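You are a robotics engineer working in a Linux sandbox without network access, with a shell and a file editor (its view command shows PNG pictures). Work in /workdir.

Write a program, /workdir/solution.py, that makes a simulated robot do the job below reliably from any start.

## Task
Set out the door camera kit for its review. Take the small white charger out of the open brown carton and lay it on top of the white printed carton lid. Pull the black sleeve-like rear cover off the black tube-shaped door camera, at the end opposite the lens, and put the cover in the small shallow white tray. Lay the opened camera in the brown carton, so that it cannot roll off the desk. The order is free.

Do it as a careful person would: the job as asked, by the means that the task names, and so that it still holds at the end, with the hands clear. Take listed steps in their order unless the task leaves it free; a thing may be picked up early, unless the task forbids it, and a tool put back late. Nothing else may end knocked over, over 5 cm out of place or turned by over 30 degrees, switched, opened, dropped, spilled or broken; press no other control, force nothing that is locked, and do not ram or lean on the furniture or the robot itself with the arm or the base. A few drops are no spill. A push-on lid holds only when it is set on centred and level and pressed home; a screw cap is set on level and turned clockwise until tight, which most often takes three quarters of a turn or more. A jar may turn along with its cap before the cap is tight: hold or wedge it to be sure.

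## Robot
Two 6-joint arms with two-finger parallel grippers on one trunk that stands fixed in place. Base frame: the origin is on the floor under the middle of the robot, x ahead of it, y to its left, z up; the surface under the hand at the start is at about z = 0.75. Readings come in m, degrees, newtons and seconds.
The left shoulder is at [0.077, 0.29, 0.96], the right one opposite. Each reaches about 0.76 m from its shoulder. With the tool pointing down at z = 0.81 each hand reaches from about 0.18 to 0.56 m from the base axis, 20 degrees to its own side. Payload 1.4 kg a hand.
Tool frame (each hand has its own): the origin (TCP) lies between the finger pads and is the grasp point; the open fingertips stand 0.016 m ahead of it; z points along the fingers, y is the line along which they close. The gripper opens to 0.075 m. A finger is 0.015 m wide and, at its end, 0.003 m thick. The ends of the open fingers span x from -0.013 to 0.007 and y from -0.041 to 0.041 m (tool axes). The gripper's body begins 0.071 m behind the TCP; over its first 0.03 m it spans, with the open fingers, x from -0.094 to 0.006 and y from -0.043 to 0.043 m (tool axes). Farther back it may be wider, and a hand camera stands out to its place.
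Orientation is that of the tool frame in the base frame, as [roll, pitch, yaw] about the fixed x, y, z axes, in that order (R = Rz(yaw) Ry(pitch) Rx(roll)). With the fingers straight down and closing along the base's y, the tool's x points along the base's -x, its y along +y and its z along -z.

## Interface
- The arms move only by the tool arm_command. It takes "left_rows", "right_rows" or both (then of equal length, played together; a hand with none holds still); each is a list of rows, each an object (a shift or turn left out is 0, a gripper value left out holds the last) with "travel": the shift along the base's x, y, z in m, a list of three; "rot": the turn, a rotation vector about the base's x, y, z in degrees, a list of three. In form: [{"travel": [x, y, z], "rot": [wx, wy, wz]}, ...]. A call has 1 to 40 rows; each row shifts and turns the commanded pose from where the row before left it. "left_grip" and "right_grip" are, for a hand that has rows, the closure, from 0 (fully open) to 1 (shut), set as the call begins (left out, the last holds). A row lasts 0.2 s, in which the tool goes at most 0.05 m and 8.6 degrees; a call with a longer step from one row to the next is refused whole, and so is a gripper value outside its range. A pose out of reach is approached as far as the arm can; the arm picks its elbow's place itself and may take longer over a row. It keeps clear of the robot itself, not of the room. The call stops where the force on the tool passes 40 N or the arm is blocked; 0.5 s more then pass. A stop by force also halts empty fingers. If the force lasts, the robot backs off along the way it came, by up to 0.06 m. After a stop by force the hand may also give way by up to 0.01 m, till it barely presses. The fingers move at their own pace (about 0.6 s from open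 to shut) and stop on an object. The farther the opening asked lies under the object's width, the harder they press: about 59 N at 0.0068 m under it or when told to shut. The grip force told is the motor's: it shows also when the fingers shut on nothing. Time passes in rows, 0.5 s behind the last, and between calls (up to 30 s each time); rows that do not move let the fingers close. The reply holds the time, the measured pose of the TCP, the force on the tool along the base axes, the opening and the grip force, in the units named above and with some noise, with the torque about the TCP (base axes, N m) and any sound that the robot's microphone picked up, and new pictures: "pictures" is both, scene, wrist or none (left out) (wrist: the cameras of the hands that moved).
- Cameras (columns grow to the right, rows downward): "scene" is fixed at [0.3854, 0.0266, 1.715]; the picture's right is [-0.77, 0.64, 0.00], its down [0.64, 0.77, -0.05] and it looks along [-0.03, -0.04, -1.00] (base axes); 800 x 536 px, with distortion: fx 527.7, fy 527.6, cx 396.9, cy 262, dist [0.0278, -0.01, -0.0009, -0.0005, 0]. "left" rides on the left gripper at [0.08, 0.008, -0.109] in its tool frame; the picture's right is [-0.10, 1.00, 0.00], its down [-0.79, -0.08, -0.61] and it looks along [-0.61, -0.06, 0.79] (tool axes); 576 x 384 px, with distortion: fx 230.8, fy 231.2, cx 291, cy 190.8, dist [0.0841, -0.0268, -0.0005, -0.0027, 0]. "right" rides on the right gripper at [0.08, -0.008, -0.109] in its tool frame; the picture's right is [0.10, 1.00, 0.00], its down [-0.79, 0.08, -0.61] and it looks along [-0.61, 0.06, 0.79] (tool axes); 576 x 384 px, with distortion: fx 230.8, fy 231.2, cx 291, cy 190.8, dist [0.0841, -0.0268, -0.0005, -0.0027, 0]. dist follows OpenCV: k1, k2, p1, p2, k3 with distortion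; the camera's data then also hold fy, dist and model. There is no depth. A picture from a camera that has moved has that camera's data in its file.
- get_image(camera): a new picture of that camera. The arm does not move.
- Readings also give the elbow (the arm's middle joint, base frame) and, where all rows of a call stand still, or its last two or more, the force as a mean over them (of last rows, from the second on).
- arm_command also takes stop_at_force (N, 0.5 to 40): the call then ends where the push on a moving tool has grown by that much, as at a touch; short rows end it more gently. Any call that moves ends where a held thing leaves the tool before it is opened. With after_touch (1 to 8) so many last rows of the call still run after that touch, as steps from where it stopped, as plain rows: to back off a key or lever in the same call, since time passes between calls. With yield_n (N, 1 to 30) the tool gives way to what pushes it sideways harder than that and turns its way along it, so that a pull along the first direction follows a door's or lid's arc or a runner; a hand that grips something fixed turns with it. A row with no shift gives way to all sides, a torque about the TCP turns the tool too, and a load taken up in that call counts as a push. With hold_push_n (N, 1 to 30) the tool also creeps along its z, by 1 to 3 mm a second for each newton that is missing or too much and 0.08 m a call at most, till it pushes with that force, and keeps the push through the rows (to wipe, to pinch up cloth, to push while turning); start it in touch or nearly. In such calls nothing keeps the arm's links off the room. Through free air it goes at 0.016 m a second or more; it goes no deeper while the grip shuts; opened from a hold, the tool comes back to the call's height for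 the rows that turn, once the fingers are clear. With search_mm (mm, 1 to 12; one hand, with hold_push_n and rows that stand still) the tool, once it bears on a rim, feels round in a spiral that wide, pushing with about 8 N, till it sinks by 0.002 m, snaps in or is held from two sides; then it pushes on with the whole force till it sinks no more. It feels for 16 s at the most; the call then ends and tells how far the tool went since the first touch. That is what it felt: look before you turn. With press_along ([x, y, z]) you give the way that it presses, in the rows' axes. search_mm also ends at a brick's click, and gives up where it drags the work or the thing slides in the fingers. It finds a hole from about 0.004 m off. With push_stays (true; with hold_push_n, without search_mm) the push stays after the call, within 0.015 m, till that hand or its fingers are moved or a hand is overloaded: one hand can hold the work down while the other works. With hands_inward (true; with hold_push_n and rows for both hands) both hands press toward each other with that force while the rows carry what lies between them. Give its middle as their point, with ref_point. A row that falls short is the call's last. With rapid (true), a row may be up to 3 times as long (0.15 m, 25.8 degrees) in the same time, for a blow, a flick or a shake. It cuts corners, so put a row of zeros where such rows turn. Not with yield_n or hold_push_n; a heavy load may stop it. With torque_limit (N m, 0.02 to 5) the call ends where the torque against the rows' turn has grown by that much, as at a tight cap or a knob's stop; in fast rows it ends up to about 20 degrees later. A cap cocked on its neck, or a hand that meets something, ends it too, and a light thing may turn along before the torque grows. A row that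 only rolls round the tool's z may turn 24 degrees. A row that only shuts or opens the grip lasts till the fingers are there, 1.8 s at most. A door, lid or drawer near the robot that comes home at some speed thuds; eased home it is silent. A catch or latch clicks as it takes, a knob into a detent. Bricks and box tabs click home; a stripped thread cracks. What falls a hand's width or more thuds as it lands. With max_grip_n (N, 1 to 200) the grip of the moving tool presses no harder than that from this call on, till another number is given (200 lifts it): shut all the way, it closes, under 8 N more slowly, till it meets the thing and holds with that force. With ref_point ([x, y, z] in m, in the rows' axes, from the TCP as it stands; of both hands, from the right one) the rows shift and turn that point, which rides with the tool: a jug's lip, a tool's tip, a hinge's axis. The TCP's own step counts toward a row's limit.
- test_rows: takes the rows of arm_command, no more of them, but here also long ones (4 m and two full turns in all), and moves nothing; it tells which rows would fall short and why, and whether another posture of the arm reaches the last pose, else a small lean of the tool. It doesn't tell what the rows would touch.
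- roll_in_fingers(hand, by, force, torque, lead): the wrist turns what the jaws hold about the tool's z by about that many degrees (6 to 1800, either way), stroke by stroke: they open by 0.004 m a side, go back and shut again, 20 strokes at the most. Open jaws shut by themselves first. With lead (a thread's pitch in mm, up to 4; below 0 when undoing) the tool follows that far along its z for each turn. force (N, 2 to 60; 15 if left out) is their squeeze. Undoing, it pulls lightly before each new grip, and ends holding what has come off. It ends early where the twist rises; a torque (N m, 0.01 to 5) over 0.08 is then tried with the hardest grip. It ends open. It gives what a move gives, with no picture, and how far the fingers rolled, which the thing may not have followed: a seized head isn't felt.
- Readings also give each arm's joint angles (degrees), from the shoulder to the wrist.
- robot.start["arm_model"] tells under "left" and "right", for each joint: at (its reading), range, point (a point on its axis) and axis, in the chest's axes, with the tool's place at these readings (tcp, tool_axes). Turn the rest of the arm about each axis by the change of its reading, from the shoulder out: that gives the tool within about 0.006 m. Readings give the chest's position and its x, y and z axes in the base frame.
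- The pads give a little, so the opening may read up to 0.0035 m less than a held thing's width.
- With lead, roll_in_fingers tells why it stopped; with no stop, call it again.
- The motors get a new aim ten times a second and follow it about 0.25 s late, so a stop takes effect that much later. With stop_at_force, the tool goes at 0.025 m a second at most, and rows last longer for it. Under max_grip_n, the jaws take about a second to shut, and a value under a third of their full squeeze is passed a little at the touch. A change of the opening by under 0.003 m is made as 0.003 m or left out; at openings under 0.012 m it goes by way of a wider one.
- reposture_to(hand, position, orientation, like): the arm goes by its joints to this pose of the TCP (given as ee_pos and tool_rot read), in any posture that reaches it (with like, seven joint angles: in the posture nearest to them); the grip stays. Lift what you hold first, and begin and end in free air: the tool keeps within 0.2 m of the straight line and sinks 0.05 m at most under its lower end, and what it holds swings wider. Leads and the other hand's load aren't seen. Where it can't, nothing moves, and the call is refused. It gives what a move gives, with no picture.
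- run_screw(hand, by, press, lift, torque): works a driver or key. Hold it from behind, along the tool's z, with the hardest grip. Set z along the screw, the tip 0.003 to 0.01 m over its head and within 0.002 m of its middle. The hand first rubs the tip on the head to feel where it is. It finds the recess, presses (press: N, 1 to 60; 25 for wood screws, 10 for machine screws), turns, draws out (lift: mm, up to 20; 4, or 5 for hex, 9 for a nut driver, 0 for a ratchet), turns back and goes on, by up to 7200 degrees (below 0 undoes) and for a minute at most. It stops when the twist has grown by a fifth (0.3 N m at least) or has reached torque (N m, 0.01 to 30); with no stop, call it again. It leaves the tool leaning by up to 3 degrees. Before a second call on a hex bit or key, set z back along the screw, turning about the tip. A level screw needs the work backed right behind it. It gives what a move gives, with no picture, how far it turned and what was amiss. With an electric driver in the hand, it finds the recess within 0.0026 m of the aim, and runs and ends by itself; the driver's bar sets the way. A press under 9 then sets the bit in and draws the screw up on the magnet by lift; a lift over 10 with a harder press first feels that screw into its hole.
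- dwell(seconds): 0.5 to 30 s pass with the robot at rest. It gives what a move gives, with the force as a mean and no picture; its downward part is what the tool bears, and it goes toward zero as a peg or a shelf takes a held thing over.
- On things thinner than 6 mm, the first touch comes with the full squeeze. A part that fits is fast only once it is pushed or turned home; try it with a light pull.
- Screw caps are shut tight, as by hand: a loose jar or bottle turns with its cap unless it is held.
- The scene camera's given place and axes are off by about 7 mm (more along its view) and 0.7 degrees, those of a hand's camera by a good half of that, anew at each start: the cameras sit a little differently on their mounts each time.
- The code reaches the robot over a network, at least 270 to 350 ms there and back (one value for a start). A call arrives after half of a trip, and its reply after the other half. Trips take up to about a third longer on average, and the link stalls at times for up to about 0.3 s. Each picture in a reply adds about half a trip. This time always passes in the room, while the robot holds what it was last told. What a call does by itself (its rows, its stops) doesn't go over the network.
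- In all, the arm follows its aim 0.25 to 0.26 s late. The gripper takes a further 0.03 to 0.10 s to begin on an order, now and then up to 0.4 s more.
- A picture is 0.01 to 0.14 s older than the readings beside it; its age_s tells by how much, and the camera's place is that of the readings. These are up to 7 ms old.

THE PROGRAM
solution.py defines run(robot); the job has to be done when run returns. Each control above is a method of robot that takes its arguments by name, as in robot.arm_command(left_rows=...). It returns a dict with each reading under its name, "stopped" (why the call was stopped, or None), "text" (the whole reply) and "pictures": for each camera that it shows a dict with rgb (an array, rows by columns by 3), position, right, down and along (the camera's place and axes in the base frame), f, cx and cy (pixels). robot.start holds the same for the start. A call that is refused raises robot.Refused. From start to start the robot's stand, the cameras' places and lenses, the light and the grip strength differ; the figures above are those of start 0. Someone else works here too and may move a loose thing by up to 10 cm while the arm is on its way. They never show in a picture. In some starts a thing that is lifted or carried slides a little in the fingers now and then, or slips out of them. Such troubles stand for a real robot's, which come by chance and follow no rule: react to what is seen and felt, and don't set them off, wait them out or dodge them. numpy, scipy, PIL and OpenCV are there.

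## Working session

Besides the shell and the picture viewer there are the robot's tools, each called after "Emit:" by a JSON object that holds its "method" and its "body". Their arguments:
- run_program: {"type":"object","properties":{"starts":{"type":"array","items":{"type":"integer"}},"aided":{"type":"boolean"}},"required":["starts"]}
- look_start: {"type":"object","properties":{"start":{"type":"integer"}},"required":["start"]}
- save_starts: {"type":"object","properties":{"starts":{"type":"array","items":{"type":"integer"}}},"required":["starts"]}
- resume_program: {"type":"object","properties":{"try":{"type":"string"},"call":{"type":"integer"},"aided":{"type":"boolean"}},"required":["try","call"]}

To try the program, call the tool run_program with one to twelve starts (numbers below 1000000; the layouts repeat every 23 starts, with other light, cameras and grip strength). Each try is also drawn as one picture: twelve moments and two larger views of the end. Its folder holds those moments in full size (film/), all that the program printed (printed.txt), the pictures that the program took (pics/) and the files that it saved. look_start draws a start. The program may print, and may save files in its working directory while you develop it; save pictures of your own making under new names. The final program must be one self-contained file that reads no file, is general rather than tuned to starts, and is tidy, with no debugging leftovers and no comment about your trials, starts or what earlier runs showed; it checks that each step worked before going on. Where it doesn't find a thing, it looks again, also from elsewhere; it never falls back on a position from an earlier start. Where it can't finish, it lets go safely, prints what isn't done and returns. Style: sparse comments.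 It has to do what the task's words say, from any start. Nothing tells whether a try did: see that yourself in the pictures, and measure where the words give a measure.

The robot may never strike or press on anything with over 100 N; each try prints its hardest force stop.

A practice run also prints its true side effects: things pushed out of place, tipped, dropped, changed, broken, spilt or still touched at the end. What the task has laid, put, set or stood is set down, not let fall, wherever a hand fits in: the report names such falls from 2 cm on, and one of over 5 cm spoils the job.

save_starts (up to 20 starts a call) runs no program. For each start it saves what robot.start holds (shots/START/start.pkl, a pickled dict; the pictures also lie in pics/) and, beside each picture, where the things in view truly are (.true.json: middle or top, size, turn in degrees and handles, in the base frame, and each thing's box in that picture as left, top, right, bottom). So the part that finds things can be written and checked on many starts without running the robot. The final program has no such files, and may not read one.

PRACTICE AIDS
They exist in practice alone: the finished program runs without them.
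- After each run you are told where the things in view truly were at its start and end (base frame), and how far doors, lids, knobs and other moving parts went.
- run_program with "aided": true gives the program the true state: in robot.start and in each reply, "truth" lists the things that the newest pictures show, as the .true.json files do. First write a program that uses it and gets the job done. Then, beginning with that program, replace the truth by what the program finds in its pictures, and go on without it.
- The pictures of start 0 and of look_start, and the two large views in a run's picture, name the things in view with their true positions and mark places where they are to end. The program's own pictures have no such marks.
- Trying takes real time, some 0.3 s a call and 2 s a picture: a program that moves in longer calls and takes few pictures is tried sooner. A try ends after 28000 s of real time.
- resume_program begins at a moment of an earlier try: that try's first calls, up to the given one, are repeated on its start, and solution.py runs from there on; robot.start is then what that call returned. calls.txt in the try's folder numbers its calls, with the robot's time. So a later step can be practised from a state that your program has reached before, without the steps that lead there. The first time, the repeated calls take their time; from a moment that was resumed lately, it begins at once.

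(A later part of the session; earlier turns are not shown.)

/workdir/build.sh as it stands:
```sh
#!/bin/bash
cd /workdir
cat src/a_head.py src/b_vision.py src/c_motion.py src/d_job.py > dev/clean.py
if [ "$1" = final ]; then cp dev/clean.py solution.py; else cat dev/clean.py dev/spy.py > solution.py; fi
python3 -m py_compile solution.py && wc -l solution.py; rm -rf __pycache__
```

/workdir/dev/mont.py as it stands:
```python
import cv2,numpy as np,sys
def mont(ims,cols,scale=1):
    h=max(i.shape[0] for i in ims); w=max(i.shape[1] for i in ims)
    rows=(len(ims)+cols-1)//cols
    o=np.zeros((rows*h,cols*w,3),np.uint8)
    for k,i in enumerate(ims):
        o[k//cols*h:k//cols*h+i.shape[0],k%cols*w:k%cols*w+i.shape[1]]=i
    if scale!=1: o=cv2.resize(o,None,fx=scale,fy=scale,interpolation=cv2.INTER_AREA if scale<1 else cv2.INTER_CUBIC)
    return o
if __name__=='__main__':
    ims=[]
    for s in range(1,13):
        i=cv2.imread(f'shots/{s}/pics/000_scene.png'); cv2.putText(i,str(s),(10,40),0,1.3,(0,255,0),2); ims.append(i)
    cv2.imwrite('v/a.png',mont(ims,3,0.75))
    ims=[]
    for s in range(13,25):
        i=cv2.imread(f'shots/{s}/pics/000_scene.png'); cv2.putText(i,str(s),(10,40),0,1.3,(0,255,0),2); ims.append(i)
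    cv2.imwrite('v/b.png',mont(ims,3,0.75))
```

```bash
cd /workdir && cat src/d_job.py
```

```text
# ---------------------------------------------------------------- the job

MIDDLE = np.array([0.5, 0.0, DESK])
LOOKOUTS = [np.array([x, y, DESK]) for x, y in ((0.45, 0), (0.55, 0.2), (0.6, -0.15), (0.33, -0.18), (0.35, 0.18), (0.45, -0.35))]
PULLING_POSE = Pose([0.46, -0.06, 0.85], turn(-100, 18, -14))
NEEDS = {"charger": ("lid",), "camera": ("carton", "tray"), "opened camera": ("carton",), "cover": ("tray",)}


class Job:
    def __init__(self, robot):
        self.arms = Arms(robot)
        self.world = {}
        self.things = ["charger", "camera"]
        self.tries = dict.fromkeys(NEEDS, 0)
        self.ruled_out = {name: [] for name in SHAPES}
        self.seen_in = {}
        self.bare_lid = None

    def undone(self):
        return [name for name in self.things
                if name not in self.world or box_under(self.world[name].p, self.world) != GOALS.get(name, "")]

    # ---- looking

    def note(self, name, pose):
        """Takes down a new place; what lies in a box has gone along with it."""
        if name in BOXES and name in self.world:
            old = self.world[name]
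            if name != "lid" and abs(wrap(pose.heading - old.heading)) > 90:
                pose = Pose(pose.p, turn(180) @ pose.R)
            for thing in self.things:
                if thing in self.world and within(self.world[thing].p, name, old):
                    self.world[thing] = pose * old.inv * self.world[thing]
        self.world[name] = pose

    def find(self, view, name, centre, radius):
        """Looks where a thing was last, then farther round a centre."""
        world, pose = self.world, None
        taken = [] if name in BOXES else [world[other].p for other in self.things if other != name and other in world]
        if name in world:
            pose = search(view, name, world, world[name].p, NEARBY, self.ruled_out[name] + taken)
        if not pose and name == "charger" and self.bare_lid and self.seen_in.get("lid") is view:
            pose = lying_on_lid(view, world["lid"], self.bare_lid)
        pose = pose or search(view, name, world, centre, radius, self.ruled_out[name] + taken)
        self.seen_in[name] = pose and view
        return pose

    def inspect(self, hand, name, centre, heading=None):
        """Looks for a thing from above with a hand's camera, again if it has moved; tells whether it is found."""
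        self.arms.stand_by(OTHER[hand])
        for _ in range(3):
            self.arms.travel(hand, viewpoint(hand, centre, bearing(hand, centre) if heading is None else heading))
            view, wrist = self.arms.view(hand), Pose(self.arms.pose(hand).p)
            boxes = [box for box in BOXES if box != name and box in self.world
                     and gaps(centre[None], obstacles({box: self.world[box]})) < 0.06]
            for each in [*boxes, name]:
                pose = self.find(view, each, centre, 0.15)
                if pose and each in BOXES:
                    # Boxes stand level, so their seeming lean is that of the soft wrist.
                    level = wrist * Pose([0, 0, 0], turn(pose.heading) @ pose.R.T) * wrist.inv
                    view.camera, pose = level * view.camera, level * pose
                if pose:
                    self.note(each, pose)
            if not pose or norm((pose.p - centre)[:2]) < 0.04:
                return bool(pose)
            centre = pose.p
        return False

    def confirm(self, hand, name, heading=None):
        place = self.world[name].p
        if not self.inspect(hand, name, place, heading):
            self.ruled_out[name].append(place)
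            del self.world[name]
            raise Retry(f"the {name} is not where it was thought to be")

    def survey(self, names):
        """Finds things with the scene camera, and those that it misses with the hands' cameras."""
        self.arms.stand_by()
        view = self.arms.view("scene")
        for name in names:
            centre, radius = (self.world[name].p, 0.15) if name in BOXES and name in self.world else (MIDDLE, 0.45)
            pose = self.find(view, name, centre, radius)
            if pose:
                self.note(name, pose)
            elif not self.hunt(name):
                print(f"The {name} is nowhere to be seen.")
                self.world.pop(name, None)
                self.ruled_out[name].clear()
            if pose and name == "lid" and not self.bare_lid:
                self.bare_lid = lid_top(view, pose)

    def hunt(self, name):
        hands = [hand for hand in HANDS if hand not in self.arms.held] or HANDS
        spots = [self.world[name].p, *LOOKOUTS] if name in self.world else LOOKOUTS
        return any(self.inspect(min(hands, key=lambda hand: norm(spot - shoulder(hand))), name, spot) for spot in spots)

    def follow(self, hand, name, grasp, radius):
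        """Looks at the thing about to be taken, and moves the grasp along with it."""
        old, box = self.world[name], box_under(self.world[name].p, self.world)
        new = track(self.arms.view(hand), name, edges(name, box, self.world.get(box)), old, radius)
        if not new or not alike(new, old, 0.05, 12):
            raise Retry(f"the {name} does not lie under the hand as expected")
        self.world[name] = new
        return Pose(hold(name, new), turn(angle_between(new.R, old.R)[2])) * (grasp - hold(name, old))

    # ---- handling

    def plan_grasp(self, name):
        """Looks at a thing from several sides until two looks agree; returns the hand, its pose and its opening."""
        for swing in (0, 40, -40):
            choices = {hand: choose_grasp(hand, name, self.world) for hand in HANDS}
            hand, known = min(HANDS, key=lambda hand: choices[hand][0]), self.world[name]
            _, choice = choices[hand]
            self.confirm(hand, name, facing(choice[0]) if choice and not swing else bearing(hand, known.p) + swing)
            _, choice = choose_grasp(hand, name, self.world)
            if choice and (swing < 0 or alike(known, self.world[name], 0.04, 20)):
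                return hand, *choice
        raise Retry(f"the hands cannot get at the {name}")

    def pick(self, name):
        arms = self.arms
        hand, grasp, opening = self.plan_grasp(name)
        arms.travel(hand, grasp + 0.055 * UP, opening)
        for height, radius in ((0.055, 0.035), (0.022, 0.012)):
            arms.settle(hand, grasp + height * UP)
            grasp = self.follow(hand, name, grasp, radius)
        if not arms.sink(hand, grasp):
            arms.play({hand: arms.line(arms.aim[hand], grasp + 0.022 * UP)})
            arms.jaws(hand, Load(name, self.world[name], grasp).width + 0.007)
            if not arms.sink(hand, grasp):
                raise Retry(f"the fingers did not get round the {name}")
        arms.grip(hand, Load(name, self.world[name], Pose(arms.pose(hand).p, grasp.R)))
        del self.world[name]

    def take_cover(self):
        """Holds the camera out and grips its cover from behind; returns the cover's pose."""
        arms, camera = self.arms, self.arms.held["left"]
        arms.travel("left", PULLING_POSE * camera.grip.inv)
        arms.settle("left", PULLING_POSE * camera.grip.inv)
        cover = arms.pose("left") * camera.grip * Pose([COVER_AT, 0, 0])
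        grip, back = Pose([0.009, 0, -0.002], tool(180, 98 - camera.tilt)), cover.R[:, 0]
        arms.travel("right", cover * grip + 0.055 * back, 0.064)
        try:
            for gap, radius in ((0.055, 0.064), (0.025, 0.02)):
                arms.settle("right", cover * grip + gap * back)
                seen = track(arms.view("right"), "camera", rear_end, cover, radius)
                if not seen:
                    raise Retry("the cover is not in sight")
                cover = cover + seen([0.018, 0, 0]) - cover([0.018, 0, 0])
            arms.settle("right", cover * grip + 0.01 * back)
            arms.settle("right", cover * grip, tries=2)
            arms.grip("right", Load("cover", cover, arms.pose("right")))
        except Retry:
            arms.shift("right", 0.06 * back)
            raise
        return cover

    def pull_cover(self):
        arms, held, camera = self.arms, self.arms.held, self.arms.held["left"]
        cover = self.take_cover()
        back, before = cover.R[:, 0], arms.pose("right").p - arms.pose("left").p
        try:
            arms.shift("right", 0.085 * back, 0.005)
        except Retry as trouble:
            print(f"While pulling, {trouble}.")
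        drawn = (arms.pose("right").p - arms.pose("left").p - before) @ back
        if "pop" in arms.reading.get("heard", "") or len(held) == 2 and drawn > 0.03:
            camera.name, camera.tries = "opened camera", 0
            self.things[1:] = ["opened camera", "cover"]
            return
        if list(held) == ["right"]:
            held["right"].name, held["right"].grip = "camera", held["right"].grip * Pose([-COVER_AT, 0, 0])
        else:
            held.pop("right", None)
            arms.jaws("right", 0.064)
            arms.shift("right", 0.06 * back)
        raise Retry("the cover did not come off")

    def hover(self, hand, pose):
        self.arms.stand_by(OTHER[hand])
        self.arms.travel(hand, pose + 0.055 * UP)
        self.arms.settle(hand, pose + 0.055 * UP)

    def line_up(self, hand, box):
        """Brings a load over its box; returns the tool's pose for laying it, or None if this hand cannot."""
        load = self.arms.held[hand]
        _, pose = set_down_in_goal(hand, load, self.world)
        for _ in range(2):
            self.confirm(hand, box, pose and facing(pose))
            _, pose = set_down_in_goal(hand, load, self.world)
            if not pose:
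                break
            self.hover(hand, pose)
            seen = track(self.arms.view(hand), box, edges(box), self.world[box], 0.03)
            if seen:
                return pose + seen.p - self.world[box].p
        return pose

    def lay(self, hand, pose):
        """Lowers a load until it bears, and lets go."""
        arms, load = self.arms, self.arms.held[hand]
        for height in (0.055, 0.025, 0.01, -0.003, -0.009, -0.015):
            arms.settle(hand, pose + height * UP)
            above = arms.pose(hand).p[2] - pose.p[2]
            if height < 0 and above > height + 0.003:
                break
        if above > 0.02:
            raise Retry(f"the {load.name} did not come down")
        arms.release(hand)
        thing = pose * load.grip
        self.world[load.name] = resting(load.name, thing.p, turn(thing.heading), pose(load.points)[:, 2].min())

    def put_down(self, hand, box):
        """Lays a load in a box, or on the desk where this hand cannot, and sees that it lies there."""
        load, pose = self.arms.held[hand], None
        if box and (box not in self.world or load.tries > 3):
            self.survey([box])
        if box in self.world:
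            pose = self.line_up(hand, box)
        if not pose:
            pose = set_down_on_desk(hand, load, self.world)
            if not pose:
                raise Retry(f"there is no room for the {load.name}")
            self.tries[load.name] += 2
            self.hover(hand, pose)
        self.lay(hand, pose)
        if not self.inspect(hand, load.name, self.world[load.name].p, facing(pose)):
            raise Retry(f"the {load.name} is not seen where it was laid")

    def step(self):
        """Does what the desk calls for next; tells whether there was anything to do."""
        if self.arms.held:
            hand = min(self.arms.held)
            load = self.arms.held[hand]
            load.tries += 1
            if can_pull(hand, load):
                self.pull_cover()
            else:
                self.put_down(hand, GOALS.get(load.name) if load.tries < 7 else None)
            return True
        self.survey([*BOXES, *self.things])
        names = [name for name in self.undone() if self.tries[name] < 12]
        if not names:
            return False
        name = min(names, key=lambda name: self.tries[name] // 3)
        missing = [each for each in (name, *NEEDS[name]) if each not in self.world]
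        self.tries[name] += 3 if missing else 1
        if missing:
            raise Retry(f"the {missing[0]} was not found")
        self.pick(name)
        return True

    def finish(self):
        """Sets down whatever is still held, clears the hands and tells what is not done."""
        for hand in HANDS * 3:
            if hand in self.arms.held:
                with contextlib.suppress(Retry):
                    self.put_down(hand, None)
        with contextlib.suppress(Retry):
            self.arms.stand_by()
        for name in self.undone():
            print("Not done:", f"the {name} is not in or on the {GOALS[name]}." if name in GOALS else "the camera is not opened.")


def run(robot):
    job = Job(robot)
    for _ in range(60):
        try:
            if not job.step():
                break
        except Retry as trouble:
            print(f"Looking again: {trouble}.")
    job.finish()
```

```bash
cd /workdir && ./build.sh && cat dev/spy.py && ls
```

```text
1273 solution.py


# ======== dev logging
import pickle, inspect as _inspect, time as _time, traceback as _tb
LOG = []
def _tag():
    out = []
    for f in _inspect.stack(0)[2:]:
        if f.function in ('pick','put_down','pull_cover','lay','survey','hunt','inspect','follow','confirm','take_cover','stand_by','grip','line_up','sink','plan_grasp','release','settle','travel','shift','view','finish'):
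            L = f.frame.f_locals
            out.append(f.function + (':' + L['name'] if f.function in ('pick','inspect','hunt') else ':' + L['load'].name if f.function=='put_down' and 'load' in L else ''))
    return '/'.join(out[::-1])
class Spy:
    def __init__(s, robot):
        s.r = robot; s.start = robot.start; s.Refused = robot.Refused
        LOG.append(dict(tag='start', call='start', kw={}, r=dict(robot.start), notes=[]))
    def __getattr__(s, k):
        def f(**kw):
            r = getattr(s.r, k)(**kw)
            r2 = {a: b for a, b in r.items() if a != 'text'}
            r2['heard'] = r.get('heard','') + ' '.join(l[:150] for l in r['text'].split('\n') if ' hand ' in l[:12])
            LOG.append(dict(tag=_tag(), call=k, kw={a: b for a, b in kw.items() if 'rows' not in a}, r=r2, notes=[], aim={h: (JOB[0].arms.aim[h].p, JOB[0].arms.aim[h].R) for h in HANDS}))
            return {a: b for a, b in r.items() if a != 'truth'}
        return f
JOB = []
_ji = Job.__init__
def _init(self, robot): JOB.append(self); _ji(self, robot)
Job.__init__ = _init
def _p(p): return None if p is None else (p.p, p.R)
_bf = best_fit
def best_fit(view, name, world, rough, spread):
    q, p = _bf(view, name, world, rough, spread)
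    LOG[-1]['notes'].append(dict(kind='fit', name=name, score=q, pose=_p(p), cam=_p(view.camera), world={k: _p(v) for k, v in world.items()})); return q, p
_tr = track
def track(view, name, model, pose, radius):
    global fit
    f0 = fit; rec = []
    def f(*a): r = f0(*a); rec.append(r); return r
    fit = f
    try: p = _tr(view, name, model, pose, radius)
    finally: fit = f0
    q, b = max(rec, key=lambda r: r[0])
    pts = model(b, view.camera.p, 0.003)[0]
    LOG[-1]['notes'].append(dict(kind='track', name=name, score=q, pose=_p(b), prior=_p(pose), cam=_p(view.camera), pts=pts)); return p
_ll = lying_on_lid
def lying_on_lid(view, pose, bare):
    p = _ll(view, pose, bare); LOG[-1]['notes'].append(dict(kind='onlid', score=float(p is not None), pose=_p(p), lid=_p(pose), cam=_p(view.camera))); return p
_run = run
_print = print
def print(*a):
    _print(f'[{len(LOG)-1}]', *a); LOG[-1]['notes'].append(dict(kind='print', text=' '.join(map(str, a))))
def run(robot):
    t = _time.process_time()
    try: _run(Spy(robot))
    except Exception: _print(_tb.format_exc()[-900:])
    _print(f'calls {len(LOG)} cpu {_time.process_time()-t:.0f}')
    pickle.dump(LOG, open('log.pkl', 'wb'))
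build.sh
dev
inj.sh
pics
runs
shots
solution.py
src
start0
v
```

Emit:
{"method": "run_program", "body": {"starts": [60,61,62,63,64,65,66,67], "aided": true}}

```text
start 60: the program ran to its end; ended at 181 s after 78 calls; force stops 0; side effects: none; picture: runs/025_start60/film.png
truly, at the start (base frame, m): usb charger middle [0.539, 0.182, 0.779], turned -135.0 degrees; carton lid middle [0.29, -0.035, 0.761], turned -135.0 degrees; door camera middle [0.467, 0.052, 0.767], turned 131.0 degrees; camera carton middle [0.551, 0.171, 0.775], turned -135.0 degrees; fisheye lens middle [0.437, 0.023, 0.765], turned -19.0 degrees; focus ring middle [0.444, 0.03, 0.765], turned to 60.0 degrees (shut 0.0, open 120.0); camera antenna middle [0.441, 0.045, 0.757], turned to 0.9 degrees (shut 0.0, open 90.0); rear cover middle [0.485, 0.069, 0.769], turned 131.0 degrees; parts tray middle [0.587, -0.064, 0.755], turned -135.0 degrees; power bank middle [0.294, -0.443, 0.761], turned -65.0 degrees
truly, at the end (base frame, m): usb charger middle [0.282, -0.035, 0.783], turned 136.0 degrees; carton lid middle [0.288, -0.035, 0.761], turned -135.0 degrees; door camera middle [0.556, 0.178, 0.769], turned 135.0 degrees; camera carton middle [0.55, 0.172, 0.775], turned -135.0 degrees; power bank button middle [0.277, -0.467, 0.773], slid to -0.0 (shut 0.0, open 0.002); power bank middle [0.294, -0.443, 0.761], turned -65.0 degrees; mains switch middle [0.301, -0.66, 0.795], turned to -11.0 degrees (shut -11.0, open 11.0); pen middle [0.141, -0.693, 0.755], turned -115.0 degrees; stubby screwdriver middle [0.191, -0.785, 0.766], turned -25.0 degrees; caution sign middle [0.569, -0.489, 0.81], turned 179.0 degrees; back leaf middle [0.568, -0.519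, 0.81], turned to 28.0 degrees (shut 0.0, open 28.0); usb stick middle [0.283, -0.849, 0.754], turned -105.0 degrees
truly, parts that move: focus ring turns from 0 (shut) to 120 (open) degrees: 60 at the start, 60 to 60.1 on the way, 60 at the end; camera antenna turns from 0 (shut) to 90 (open) degrees: 0.9 at the start, 0.9 to 1.2 on the way, 0.9 at the end; mains switch turns from -11 (shut) to 11 (open) degrees: -11 at the start, -11 to -11 on the way, -11 at the end; back leaf turns from 0 (shut) to 28 (open) degrees: 28 at the start, 28 to 28 on the way, 28 at the end; power bank button slides from 0 (shut) to 2 (open) mm: -0 at the start, -0 to -0 on the way, -0 at the end; left mouse button turns from 0 (shut) to 2 (open) degrees: -0 at the start, -0 to -0 on the way, -0 at the end; scroll wheel turns from 0 (shut) to 360 (open) degrees: -0 at the start, -0 to -0 on the way, -0 at the end; right mouse button turns from 0 (shut) to 2 (open) degrees: -0 at the start, -0 to -0 on the way, -0 at the end
calls 79 cpu 15

start 61: the program ran to its end; ended at 180 s after 79 calls; force stops 0; side effects: none; picture: runs/025_start61/film.png
truly, at the start (base frame, m): usb charger middle [0.575, 0.217, 0.779], turned -135.0 degrees; carton lid middle [0.325, 0.0, 0.761], turned -135.0 degrees; door camera middle [0.503, 0.088, 0.767], turned 131.0 degrees; camera carton middle [0.586, 0.206, 0.775], turned -135.0 degrees; camera antenna middle [0.477, 0.08, 0.757], turned to 0.9 degrees (shut 0.0, open 90.0); focus ring middle [0.479, 0.066, 0.765], turned to 60.0 degrees (shut 0.0, open 120.0); fisheye lens middle [0.472, 0.059, 0.765], turned -19.0 degrees; rear cover middle [0.52, 0.105, 0.769], turned 131.0 degrees; power bank middle [0.329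, -0.408, 0.761], turned -65.0 degrees; power bank button middle [0.312, -0.431, 0.773], slid to -0.0 (shut 0.0, open 0.002); parts tray middle [0.622, -0.028, 0.755], turned -135.0 degrees
truly, at the end (base frame, m): usb charger middle [0.318, -0.007, 0.783], turned 149.0 degrees; carton lid middle [0.326, -0.002, 0.761], turned -135.0 degrees; door camera middle [0.596, 0.21, 0.769], turned 135.0 degrees; camera carton middle [0.586, 0.206, 0.775], turned -135.0 degrees; power bank button middle [0.312, -0.431, 0.773], slid to -0.0 (shut 0.0, open 0.002); mains switch middle [0.337, -0.625, 0.795], turned to -11.0 degrees (shut -11.0, open 11.0); power bank middle [0.329, -0.408, 0.761], turned -65.0 degrees; pen middle [0.177, -0.658, 0.755], turned -115.0 degrees; stubby screwdriver middle [0.226, -0.749, 0.766], turned -25.0 degrees; usb stick middle [0.318, -0.813, 0.754], turned -105.0 degrees; back leaf middle [0.604, -0.484, 0.81], turned to 28.0 degrees (shut 0.0, open 28.0); caution sign middle [0.604, -0.454, 0.81], turned 179.0 degrees
truly, parts that move: camera antenna turns from 0 (shut) to 90 (open) degrees: 0.9 at the start, 0.7 to 0.9 on the way, 0.9 at the end; focus ring turns from 0 (shut) to 120 (open) degrees: 60 at the start, 59.6 to 60 on the way, 59.6 at the end; power bank button slides from 0 (shut) to 2 (open) mm: -0 at the start, -0 to -0 on the way, -0 at the end; back leaf turns from 0 (shut) to 28 (open) degrees: 28 at the start, 28 to 28 on the way, 28 at the end; left mouse button turns from 0 (shut) to 2 (open) degrees: -0 at the start, -0 to -0 on the way, -0 at the end; right mouse button turns from 0 (shut) to 2 (open) degrees: -0 at the start, -0 to -0 on the way, -0 at the end; down arrow key slides from 0 (shut) to 2 (open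) mm: -0 at the start, -0 to -0 on the way, -0 at the end; left arrow key slides from 0 (shut) to 2 (open) mm: -0 at the start, -0 to -0 on the way, -0 at the end
calls 80 cpu 15

start 62: the program ran to its end; ended at 215 s after 91 calls; force stops 0; side effects: none; picture: runs/025_start62/film.png
truly, at the start (base frame, m): usb charger middle [0.539, 0.182, 0.779], turned -135.0 degrees; carton lid middle [0.29, -0.035, 0.761], turned -135.0 degrees; door camera middle [0.467, 0.052, 0.767], turned 131.0 degrees; camera carton middle [0.551, 0.171, 0.775], turned -135.0 degrees; fisheye lens middle [0.437, 0.023, 0.765], turned -19.0 degrees; focus ring middle [0.444, 0.03, 0.765], turned to 60.0 degrees (shut 0.0, open 120.0); camera antenna middle [0.441, 0.045, 0.757], turned to 0.9 degrees (shut 0.0, open 90.0); rear cover middle [0.485, 0.069, 0.769], turned 131.0 degrees; parts tray middle [0.587, -0.064, 0.755], turned -135.0 degrees
truly, at the end (base frame, m): usb charger middle [0.283, -0.041, 0.783], turned 133.0 degrees; carton lid middle [0.29, -0.035, 0.761], turned -135.0 degrees; door camera middle [0.554, 0.184, 0.769], turned -44.0 degrees; camera carton middle [0.551, 0.171, 0.775], turned -135.0 degrees; power bank button middle [0.277, -0.466, 0.773], slid to -0.0 (shut 0.0, open 0.002); power bank middle [0.294, -0.443, 0.761], turned -65.0 degrees; mains switch middle [0.301, -0.66, 0.795], turned to -11.0 degrees (shut -11.0, open 11.0); pen middle [0.142, -0.693, 0.755], turned -115.0 degrees; stubby screwdriver middle [0.191, -0.785, 0.766], turned -25.0 degrees; back leaf middle [0.568, -0.519, 0.81], turned to 28.0 degrees (shut 0.0, open 28.0); caution sign middle [0.569, -0.489, 0.81], turned 179.0 degrees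; usb stick middle [0.283, -0.848, 0.754], turned -105.0 degrees
truly, parts that move: focus ring turns from 0 (shut) to 120 (open) degrees: 60 at the start, 59.7 to 60 on the way, 59.7 at the end; camera antenna turns from 0 (shut) to 90 (open) degrees: 0.9 at the start, 0.3 to 0.9 on the way, 0.9 at the end; back leaf turns from 0 (shut) to 28 (open) degrees: 28 at the start, 28 to 28 on the way, 28 at the end; power bank button slides from 0 (shut) to 2 (open) mm: -0 at the start, -0 to -0 on the way, -0 at the end; left mouse button turns from 0 (shut) to 2 (open) degrees: -0 at the start, -0 to -0 on the way, -0 at the end; scroll wheel turns from 0 (shut) to 360 (open) degrees: -0 at the start, -0 to -0 on the way, -0 at the end; right mouse button turns from 0 (shut) to 2 (open) degrees: -0 at the start, -0 to -0 on the way, -0 at the end; down arrow key slides from 0 (shut) to 2 (open) mm: -0 at the start, -0 to -0 on the way, -0 at the end
[39] Looking again: the camera slipped out.
calls 92 cpu 20

start 63: the program ran to its end; ended at 184 s after 79 calls; force stops 0; side effects: none; picture: runs/025_start63/film.png
truly, at the start (base frame, m): usb charger middle [0.575, 0.217, 0.779], turned -135.0 degrees; carton lid middle [0.325, 0.0, 0.761], turned -135.0 degrees; door camera middle [0.503, 0.088, 0.767], turned 131.0 degrees; camera carton middle [0.586, 0.206, 0.775], turned -135.0 degrees; fisheye lens middle [0.472, 0.059, 0.765], turned -19.0 degrees; focus ring middle [0.48, 0.066, 0.765], turned to 60.0 degrees (shut 0.0, open 120.0); camera antenna middle [0.477, 0.08, 0.757], turned to 0.9 degrees (shut 0.0, open 90.0); rear cover middle [0.521, 0.105, 0.769], turned 131.0 degrees; power bank middle [0.329, -0.408, 0.761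], turned -65.0 degrees; power bank button middle [0.312, -0.431, 0.773], slid to -0.0 (shut 0.0, open 0.002); parts tray middle [0.622, -0.028, 0.755], turned -135.0 degrees
truly, at the end (base frame, m): usb charger middle [0.316, -0.003, 0.783], turned 148.0 degrees; carton lid middle [0.324, -0.001, 0.761], turned -135.0 degrees; door camera middle [0.598, 0.211, 0.769], turned 126.0 degrees; camera carton middle [0.584, 0.208, 0.775], turned -134.0 degrees; power bank button middle [0.312, -0.431, 0.773], slid to -0.0 (shut 0.0, open 0.002); mains switch middle [0.336, -0.625, 0.795], turned to -11.0 degrees (shut -11.0, open 11.0); power bank middle [0.329, -0.408, 0.761], turned -65.0 degrees; pen middle [0.177, -0.658, 0.755], turned -115.0 degrees; stubby screwdriver middle [0.226, -0.75, 0.766], turned -25.0 degrees; usb stick middle [0.318, -0.813, 0.754], turned -105.0 degrees; back leaf middle [0.604, -0.484, 0.81], turned to 28.0 degrees (shut 0.0, open 28.0); caution sign middle [0.604, -0.454, 0.81], turned 179.0 degrees
truly, parts that move: focus ring turns from 0 (shut) to 120 (open) degrees: 60 at the start, 59.9 to 60 on the way, 59.9 at the end; camera antenna turns from 0 (shut) to 90 (open) degrees: 0.9 at the start, 0.9 to 1.3 on the way, 0.9 at the end; power bank button slides from 0 (shut) to 2 (open) mm: -0 at the start, -0 to -0 on the way, -0 at the end; back leaf turns from 0 (shut) to 28 (open) degrees: 28 at the start, 28 to 28 on the way, 28 at the end; left mouse button turns from 0 (shut) to 2 (open) degrees: -0 at the start, -0 to -0 on the way, -0 at the end; right mouse button turns from 0 (shut) to 2 (open) degrees: -0 at the start, -0 to -0 on the way, -0 at the end; down arrow key slides from 0 (shut) to 2 (open) mm: -0 at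 the start, -0 to -0 on the way, -0 at the end; left arrow key slides from 0 (shut) to 2 (open) mm: -0 at the start, -0 to -0 on the way, -0 at the end
calls 80 cpu 17

start 64: the program ran to its end; ended at 180 s after 81 calls; force stops 0; side effects: none; picture: runs/025_start64/film.png
truly, at the start (base frame, m): usb charger middle [0.539, 0.182, 0.779], turned -135.0 degrees; carton lid middle [0.29, -0.035, 0.761], turned -135.0 degrees; door camera middle [0.467, 0.052, 0.767], turned 131.0 degrees; camera carton middle [0.551, 0.171, 0.775], turned -135.0 degrees; fisheye lens middle [0.437, 0.023, 0.765], turned -19.0 degrees; focus ring middle [0.444, 0.03, 0.765], turned to 60.0 degrees (shut 0.0, open 120.0); camera antenna middle [0.441, 0.045, 0.757], turned to 0.9 degrees (shut 0.0, open 90.0); rear cover middle [0.485, 0.069, 0.769], turned 131.0 degrees; parts tray middle [0.587, -0.064, 0.755], turned -135.0 degrees
truly, at the end (base frame, m): usb charger middle [0.291, -0.031, 0.783], turned 137.0 degrees; carton lid middle [0.288, -0.035, 0.761], turned -135.0 degrees; door camera middle [0.571, 0.168, 0.769], turned 123.0 degrees; camera carton middle [0.55, 0.171, 0.775], turned -135.0 degrees; power bank button middle [0.277, -0.466, 0.773], slid to -0.0 (shut 0.0, open 0.002); power bank middle [0.294, -0.443, 0.761], turned -65.0 degrees; mains switch middle [0.301, -0.66, 0.795], turned to -11.0 degrees (shut -11.0, open 11.0); pen middle [0.142, -0.693, 0.755], turned -115.0 degrees; stubby screwdriver middle [0.191, -0.785, 0.766], turned -25.0 degrees; caution sign middle [0.569, -0.489, 0.81], turned 179.0 degrees; back leaf middle [0.568, -0.519, 0.81], turned to 28.0 degrees (shut 0.0, open 28.0); usb stick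 middle [0.283, -0.848, 0.754], turned -105.0 degrees
truly, parts that move: focus ring turns from 0 (shut) to 120 (open) degrees: 60 at the start, 59.8 to 60 on the way, 59.8 at the end; camera antenna turns from 0 (shut) to 90 (open) degrees: 0.9 at the start, 0.8 to 0.9 on the way, 0.9 at the end; mains switch turns from -11 (shut) to 11 (open) degrees: -11 at the start, -11 to -11 on the way, -11 at the end; back leaf turns from 0 (shut) to 28 (open) degrees: 28 at the start, 28 to 28 on the way, 28 at the end; power bank button slides from 0 (shut) to 2 (open) mm: -0 at the start, -0 to -0 on the way, -0 at the end; left mouse button turns from 0 (shut) to 2 (open) degrees: -0 at the start, -0 to -0 on the way, -0 at the end; scroll wheel turns from 0 (shut) to 360 (open) degrees: -0 at the start, -0 to -0 on the way, -0 at the end; right mouse button turns from 0 (shut) to 2 (open) degrees: -0 at the start, -0 to -0 on the way, -0 at the end
calls 82 cpu 16

start 65: the program ran to its end; ended at 183 s after 80 calls; force stops 0; side effects: none; picture: runs/025_start65/film.png
truly, at the start (base frame, m): usb charger middle [0.575, 0.217, 0.779], turned -135.0 degrees; carton lid middle [0.325, 0.0, 0.761], turned -135.0 degrees; door camera middle [0.503, 0.088, 0.767], turned 131.0 degrees; camera carton middle [0.586, 0.206, 0.775], turned -135.0 degrees; fisheye lens middle [0.472, 0.059, 0.765], turned -19.0 degrees; focus ring middle [0.479, 0.066, 0.765], turned to 60.0 degrees (shut 0.0, open 120.0); camera antenna middle [0.477, 0.08, 0.757], turned to 0.9 degrees (shut 0.0, open 90.0); rear cover middle [0.52, 0.105, 0.769], turned 131.0 degrees; power bank middle [0.329, -0.408, 0.761], turned -65.0 degrees; parts tray middle [0.622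, -0.028, 0.755], turned -135.0 degrees
truly, at the end (base frame, m): usb charger middle [0.326, -0.004, 0.783], turned 149.0 degrees; carton lid middle [0.325, -0.001, 0.761], turned -135.0 degrees; door camera middle [0.602, 0.207, 0.769], turned 132.0 degrees; camera carton middle [0.586, 0.206, 0.775], turned -135.0 degrees; power bank button middle [0.312, -0.431, 0.773], slid to -0.0 (shut 0.0, open 0.002); mains switch middle [0.337, -0.625, 0.795], turned to -11.0 degrees (shut -11.0, open 11.0); power bank middle [0.329, -0.408, 0.761], turned -65.0 degrees; pen middle [0.177, -0.658, 0.755], turned -115.0 degrees; stubby screwdriver middle [0.226, -0.749, 0.766], turned -25.0 degrees; usb stick middle [0.318, -0.813, 0.754], turned -105.0 degrees; back leaf middle [0.604, -0.484, 0.81], turned to 28.0 degrees (shut 0.0, open 28.0); caution sign middle [0.604, -0.454, 0.81], turned 179.0 degrees
truly, parts that move: focus ring turns from 0 (shut) to 120 (open) degrees: 60 at the start, 60 to 60 on the way, 60 at the end; camera antenna turns from 0 (shut) to 90 (open) degrees: 0.9 at the start, 0.9 to 0.9 on the way, 0.9 at the end; mains switch turns from -11 (shut) to 11 (open) degrees: -11 at the start, -11 to -11 on the way, -11 at the end; back leaf turns from 0 (shut) to 28 (open) degrees: 28 at the start, 28 to 28 on the way, 28 at the end; power bank button slides from 0 (shut) to 2 (open) mm: -0 at the start, -0 to -0 on the way, -0 at the end; left mouse button turns from 0 (shut) to 2 (open) degrees: -0 at the start, -0 to -0 on the way, -0 at the end; right mouse button turns from 0 (shut) to 2 (open) degrees: -0 at the start, -0 to -0 on the way, -0 at the end; down arrow key slides from 0 (shut) to 2 (open) mm: -0 at the start, -0 to -0 on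 the way, -0 at the end
calls 81 cpu 14

start 66: the program ran to its end; ended at 174 s after 76 calls; force stops 0; side effects: none; picture: runs/025_start66/film.png
truly, at the start (base frame, m): usb charger middle [0.575, 0.217, 0.779], turned -135.0 degrees; carton lid middle [0.325, 0.0, 0.761], turned -135.0 degrees; door camera middle [0.503, 0.088, 0.767], turned 131.0 degrees; camera carton middle [0.586, 0.206, 0.775], turned -135.0 degrees; camera antenna middle [0.477, 0.08, 0.757], turned to 0.9 degrees (shut 0.0, open 90.0); focus ring middle [0.48, 0.066, 0.765], turned to 60.0 degrees (shut 0.0, open 120.0); fisheye lens middle [0.472, 0.059, 0.765], turned -19.0 degrees; rear cover middle [0.521, 0.105, 0.769], turned 131.0 degrees; power bank middle [0.329, -0.408, 0.761], turned -65.0 degrees; power bank button middle [0.312, -0.431, 0.773], slid to -0.0 (shut 0.0, open 0.002)
truly, at the end (base frame, m): usb charger middle [0.332, 0.013, 0.783], turned -60.0 degrees; carton lid middle [0.325, 0.0, 0.761], turned -135.0 degrees; door camera middle [0.593, 0.206, 0.769], turned 134.0 degrees; camera carton middle [0.576, 0.211, 0.775], turned -132.0 degrees; power bank button middle [0.312, -0.431, 0.773], slid to -0.0 (shut 0.0, open 0.002); mains switch middle [0.336, -0.625, 0.795], turned to -11.0 degrees (shut -11.0, open 11.0); power bank middle [0.329, -0.408, 0.761], turned -65.0 degrees; pen middle [0.177, -0.658, 0.755], turned -115.0 degrees; stubby screwdriver middle [0.226, -0.75, 0.766], turned -25.0 degrees; usb stick middle [0.318, -0.813, 0.754], turned -105.0 degrees; back leaf middle [0.604, -0.484, 0.81], turned to 28.0 degrees (shut 0.0, open 28.0); caution sign middle [0.604, -0.454, 0.81], turned 179.0 degrees
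truly, parts that move: camera antenna turns from 0 (shut) to 90 (open) degrees: 0.9 at the start, 0.7 to 1.1 on the way, 0.9 at the end; focus ring turns from 0 (shut) to 120 (open) degrees: 60 at the start, 59.9 to 60 on the way, 59.9 at the end; power bank button slides from 0 (shut) to 2 (open) mm: -0 at the start, -0 to -0 on the way, -0 at the end; back leaf turns from 0 (shut) to 28 (open) degrees: 28 at the start, 28 to 28 on the way, 28 at the end; left mouse button turns from 0 (shut) to 2 (open) degrees: -0 at the start, -0 to -0 on the way, -0 at the end; right mouse button turns from 0 (shut) to 2 (open) degrees: -0 at the start, -0 to -0 on the way, -0 at the end; left arrow key slides from 0 (shut) to 2 (open) mm: -0 at the start, -0 to -0 on the way, -0 at the end; right arrow key slides from 0 (shut) to 2 (open) mm: -0 at the start, -0 to -0 on the way, -0 at the end
calls 77 cpu 15

start 67: the program ran to its end; ended at 182 s after 78 calls; force stops 0; side effects: none; picture: runs/025_start67/film.png
truly, at the start (base frame, m): usb charger middle [0.575, 0.217, 0.779], turned -135.0 degrees; carton lid middle [0.325, 0.0, 0.761], turned -135.0 degrees; door camera middle [0.503, 0.088, 0.767], turned 131.0 degrees; camera carton middle [0.586, 0.206, 0.775], turned -135.0 degrees; camera antenna middle [0.477, 0.08, 0.757], turned to 0.9 degrees (shut 0.0, open 90.0); focus ring middle [0.479, 0.066, 0.765], turned to 60.0 degrees (shut 0.0, open 120.0); fisheye lens middle [0.472, 0.059, 0.765], turned -19.0 degrees; rear cover middle [0.52, 0.105, 0.769], turned 131.0 degrees; parts tray middle [0.622, -0.028, 0.755], turned -135.0 degrees; power bank middle [0.329, -0.408, 0.761], turned -65.0 degrees
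truly, at the end (base frame, m): usb charger middle [0.319, -0.007, 0.783], turned 149.0 degrees; carton lid middle [0.325, 0.0, 0.761], turned -135.0 degrees; door camera middle [0.602, 0.2, 0.769], turned 135.0 degrees; camera carton middle [0.587, 0.204, 0.775], turned -133.0 degrees; power bank button middle [0.312, -0.431, 0.773], slid to -0.0 (shut 0.0, open 0.002); mains switch middle [0.337, -0.625, 0.795], turned to -11.0 degrees (shut -11.0, open 11.0); power bank middle [0.329, -0.408, 0.761], turned -65.0 degrees; pen middle [0.177, -0.658, 0.755], turned -115.0 degrees; stubby screwdriver middle [0.226, -0.749, 0.766], turned -25.0 degrees; usb stick middle [0.318, -0.813, 0.754], turned -105.0 degrees; back leaf middle [0.604, -0.484, 0.81], turned to 28.0 degrees (shut 0.0, open 28.0); caution sign middle [0.604, -0.454, 0.81], turned 179.0 degrees
truly, parts that move: camera antenna turns from 0 (shut) to 90 (open) degrees: 0.9 at the start, 0.9 to 1.3 on the way, 0.9 at the end; focus ring turns from 0 (shut) to 120 (open) degrees: 60 at the start, 59.9 to 60 on the way, 59.9 at the end; back leaf turns from 0 (shut) to 28 (open) degrees: 28 at the start, 28 to 28 on the way, 28 at the end; left mouse button turns from 0 (shut) to 2 (open) degrees: -0 at the start, -0 to -0 on the way, -0 at the end; scroll wheel turns from 0 (shut) to 360 (open) degrees: -0 at the start, -0 to -0 on the way, -0 at the end; right mouse button turns from 0 (shut) to 2 (open) degrees: -0 at the start, -0 to -0 on the way, -0 at the end; left arrow key slides from 0 (shut) to 2 (open) mm: -0 at the start, -0 to -0 on the way, -0 at the end; right control key slides from 0 (shut) to 2 (open) mm: -0 at the start, -0 to -0 on the way, -0 at the end
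calls 79 cpu 16
```

```bash
cd /workdir && python3 dev/rep.py 'runs/025_*' ; python3 dev/ends.py 'runs/025_*'; cat dev/ends.py; cat dev/rep.py
```

```text
"""ends.py GLOB : last scene picture of each run, rectified to the desk"""
from vis import *
from mont import mont
import sys,glob,json,re
ims=[]
for run in sorted(glob.glob('runs/'+sys.argv[1]),key=lambda r:(r[5:8],int(r.split('start')[1]))):
    f=sorted(glob.glob(run+'/pics/*scene.png'))[-1]; d=json.load(open(f[:-4]+'.json')); d['rgb']=cv2.imread(f)[:,:,::-1]
    d={k:(np.array(v) if isinstance(v,list) else v) for k,v in d.items()}
    v=View(d); gx=np.arange(-.3,.3,.0009); gy=np.arange(-.19,.2,.0009)
    P=Pose([.47,.02,.77],turn(45))(np.stack(np.broadcast_arrays(gx[None],-gy[:,None]-.03,0.),-1))
    im=v.sample(v.project(P))[0][:,:,::-1]-8; im=np.ascontiguousarray((255*(np.clip(im,0,255)/255)**.7).astype(np.uint8))
    cv2.putText(im,run[5:],(5,22),0,0.8,(0,255,255),2); ims.append(im)
c=min(4,len(ims)); cv2.imwrite('v/a.png',mont(ims,c,min(1,1700/c/ims[0].shape[1])))
from vis import *
import pickle,sys,glob
for run in sorted(sum([glob.glob('runs/'+g) for g in sys.argv[1:]],[]),key=lambda r:(r[5:8],int(r.split('start')[1]))):
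    try: log=pickle.load(open(run+'/log.pkl','rb'))
    except Exception: continue
    T={}; ev=[]
    for k,l in enumerate(log):
        T.update({t['name']:t for t in l['r'].get('truth',[])})
        if l['tag'].endswith('/grip') and l['tag'].startswith('pick'): ev.append(l['tag'][5:8])
        if 'hunt' in l['tag'] and 'H' not in ev[-1:]: ev.append('H')
        ev+=['!'+n['text'][15:45] for n in l['notes'] if n['kind']=='print']
    w=true_world(T); s=''
    for a,b,k in (('cover','tray','rear cover'),('charger','lid','usb charger'),('camera','carton','door camera')):
        if a in w and b in w: s+=f" {a[:3]}{np.round(w[b].inv(w[a].p)*1000).astype(int)}h{wrap(2*(w[a].heading-w[b].heading))/2:.0f}t{T[k]['tilt']}"
    print(run[5:].replace('start',''),len(log),s,ev if ev!=['cha','cam'] else '')Traceback (most recent call last):
  File "/workdir/dev/ends.py", line 13, in <module>
    c=min(4,len(ims)); cv2.imwrite('v/a.png',mont(ims,c,min(1,1700/c/ims[0].shape[1])))
                                                              ~~~~^~
ZeroDivisionError: division by zero
```

View /workdir/v/a.png

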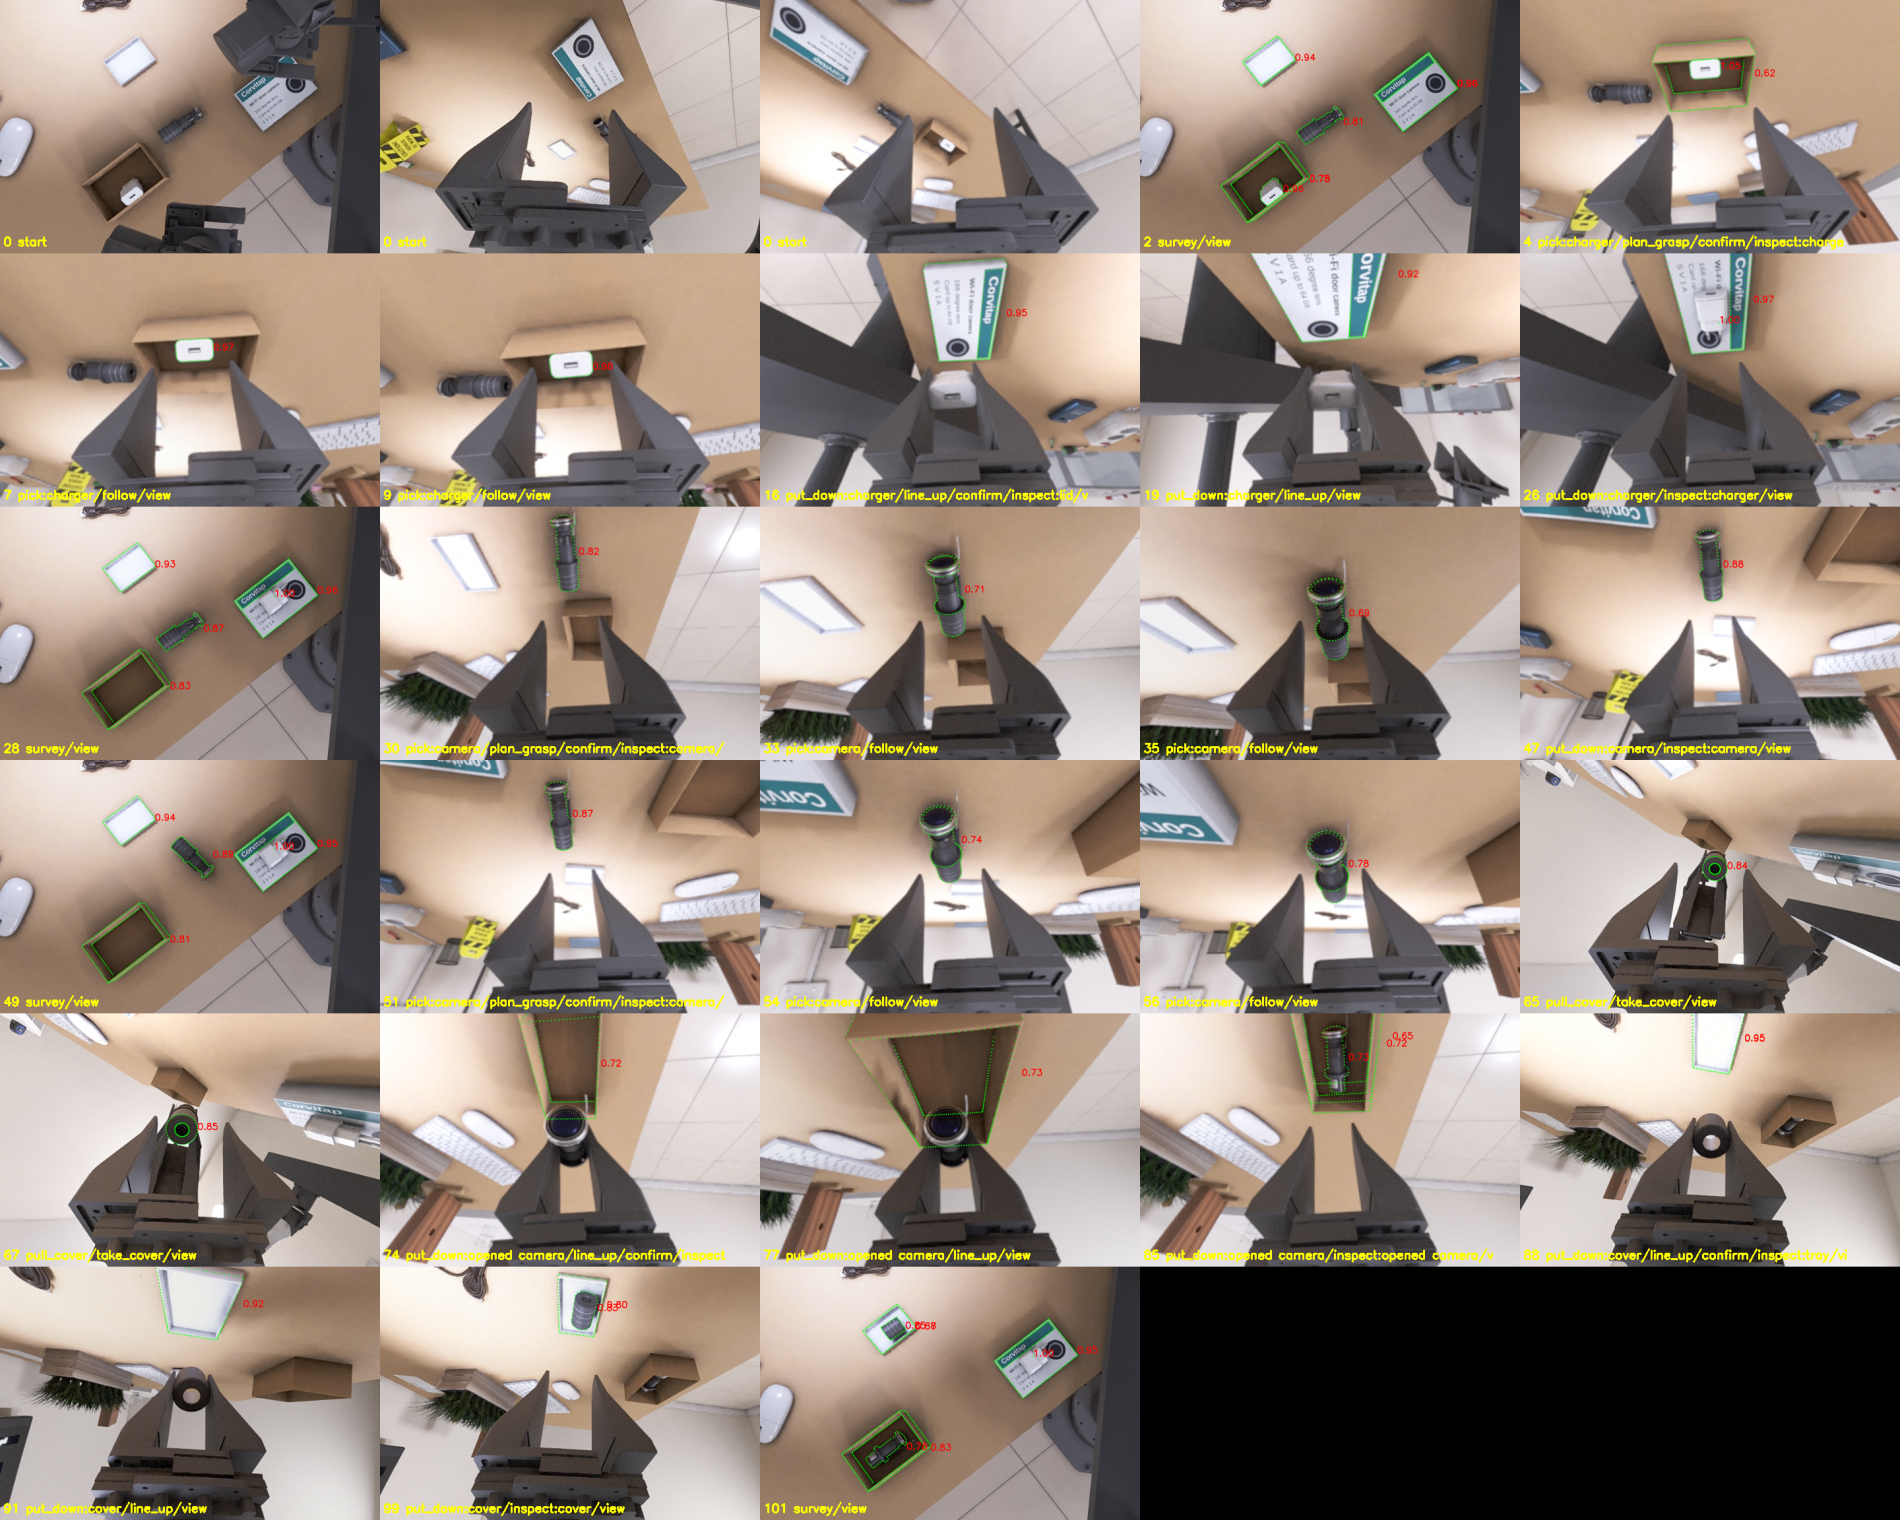

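```bash
cd /workdir && python3 dev/rep.py '025_*' ; python3 dev/ends.py '025_*'
```

```text
025_60 79  cov[ 7 -4 17]h-4t90 cha[-4  4 33]h1t90 cam[ 8  0 19]h2t87 
025_61 80  cov[11  1 17]h-3t90 cha[-9  2 33]h14t90 cam[10 -4 19]h2t87 
025_62 92  cov[-2 -2 17]h-0t90 cha[-9  1 33]h-2t90 cam[11  7 19]h-0t87 ['cha', 'cam', '!the camera slipped out.', 'cam']
025_63 80  cov[-10  -1  17]h-2t90 cha[-7  4 33]h13t90 cam[12 -8 19]h-8t87 
025_64 82  cov[ 2  1 17]h-4t90 cha[ 5  1 33]h2t90 cam[ 13 -17  19]h-12t87 
025_65 81  cov[ 0 -4 17]h-5t90 cha[-1 -3 33]h14t90 cam[ 12 -11  19]h-2t87 
025_66 77  cov[ 8 -4 17]h-6t90 cha[14  4 33]h-15t90 cam[  8 -16  19]h-3t87 
025_67 79  cov[ 7 -3 17]h-5t90 cha[-9 -1 33]h14t90 cam[  7 -14  19]h-3t87 
```

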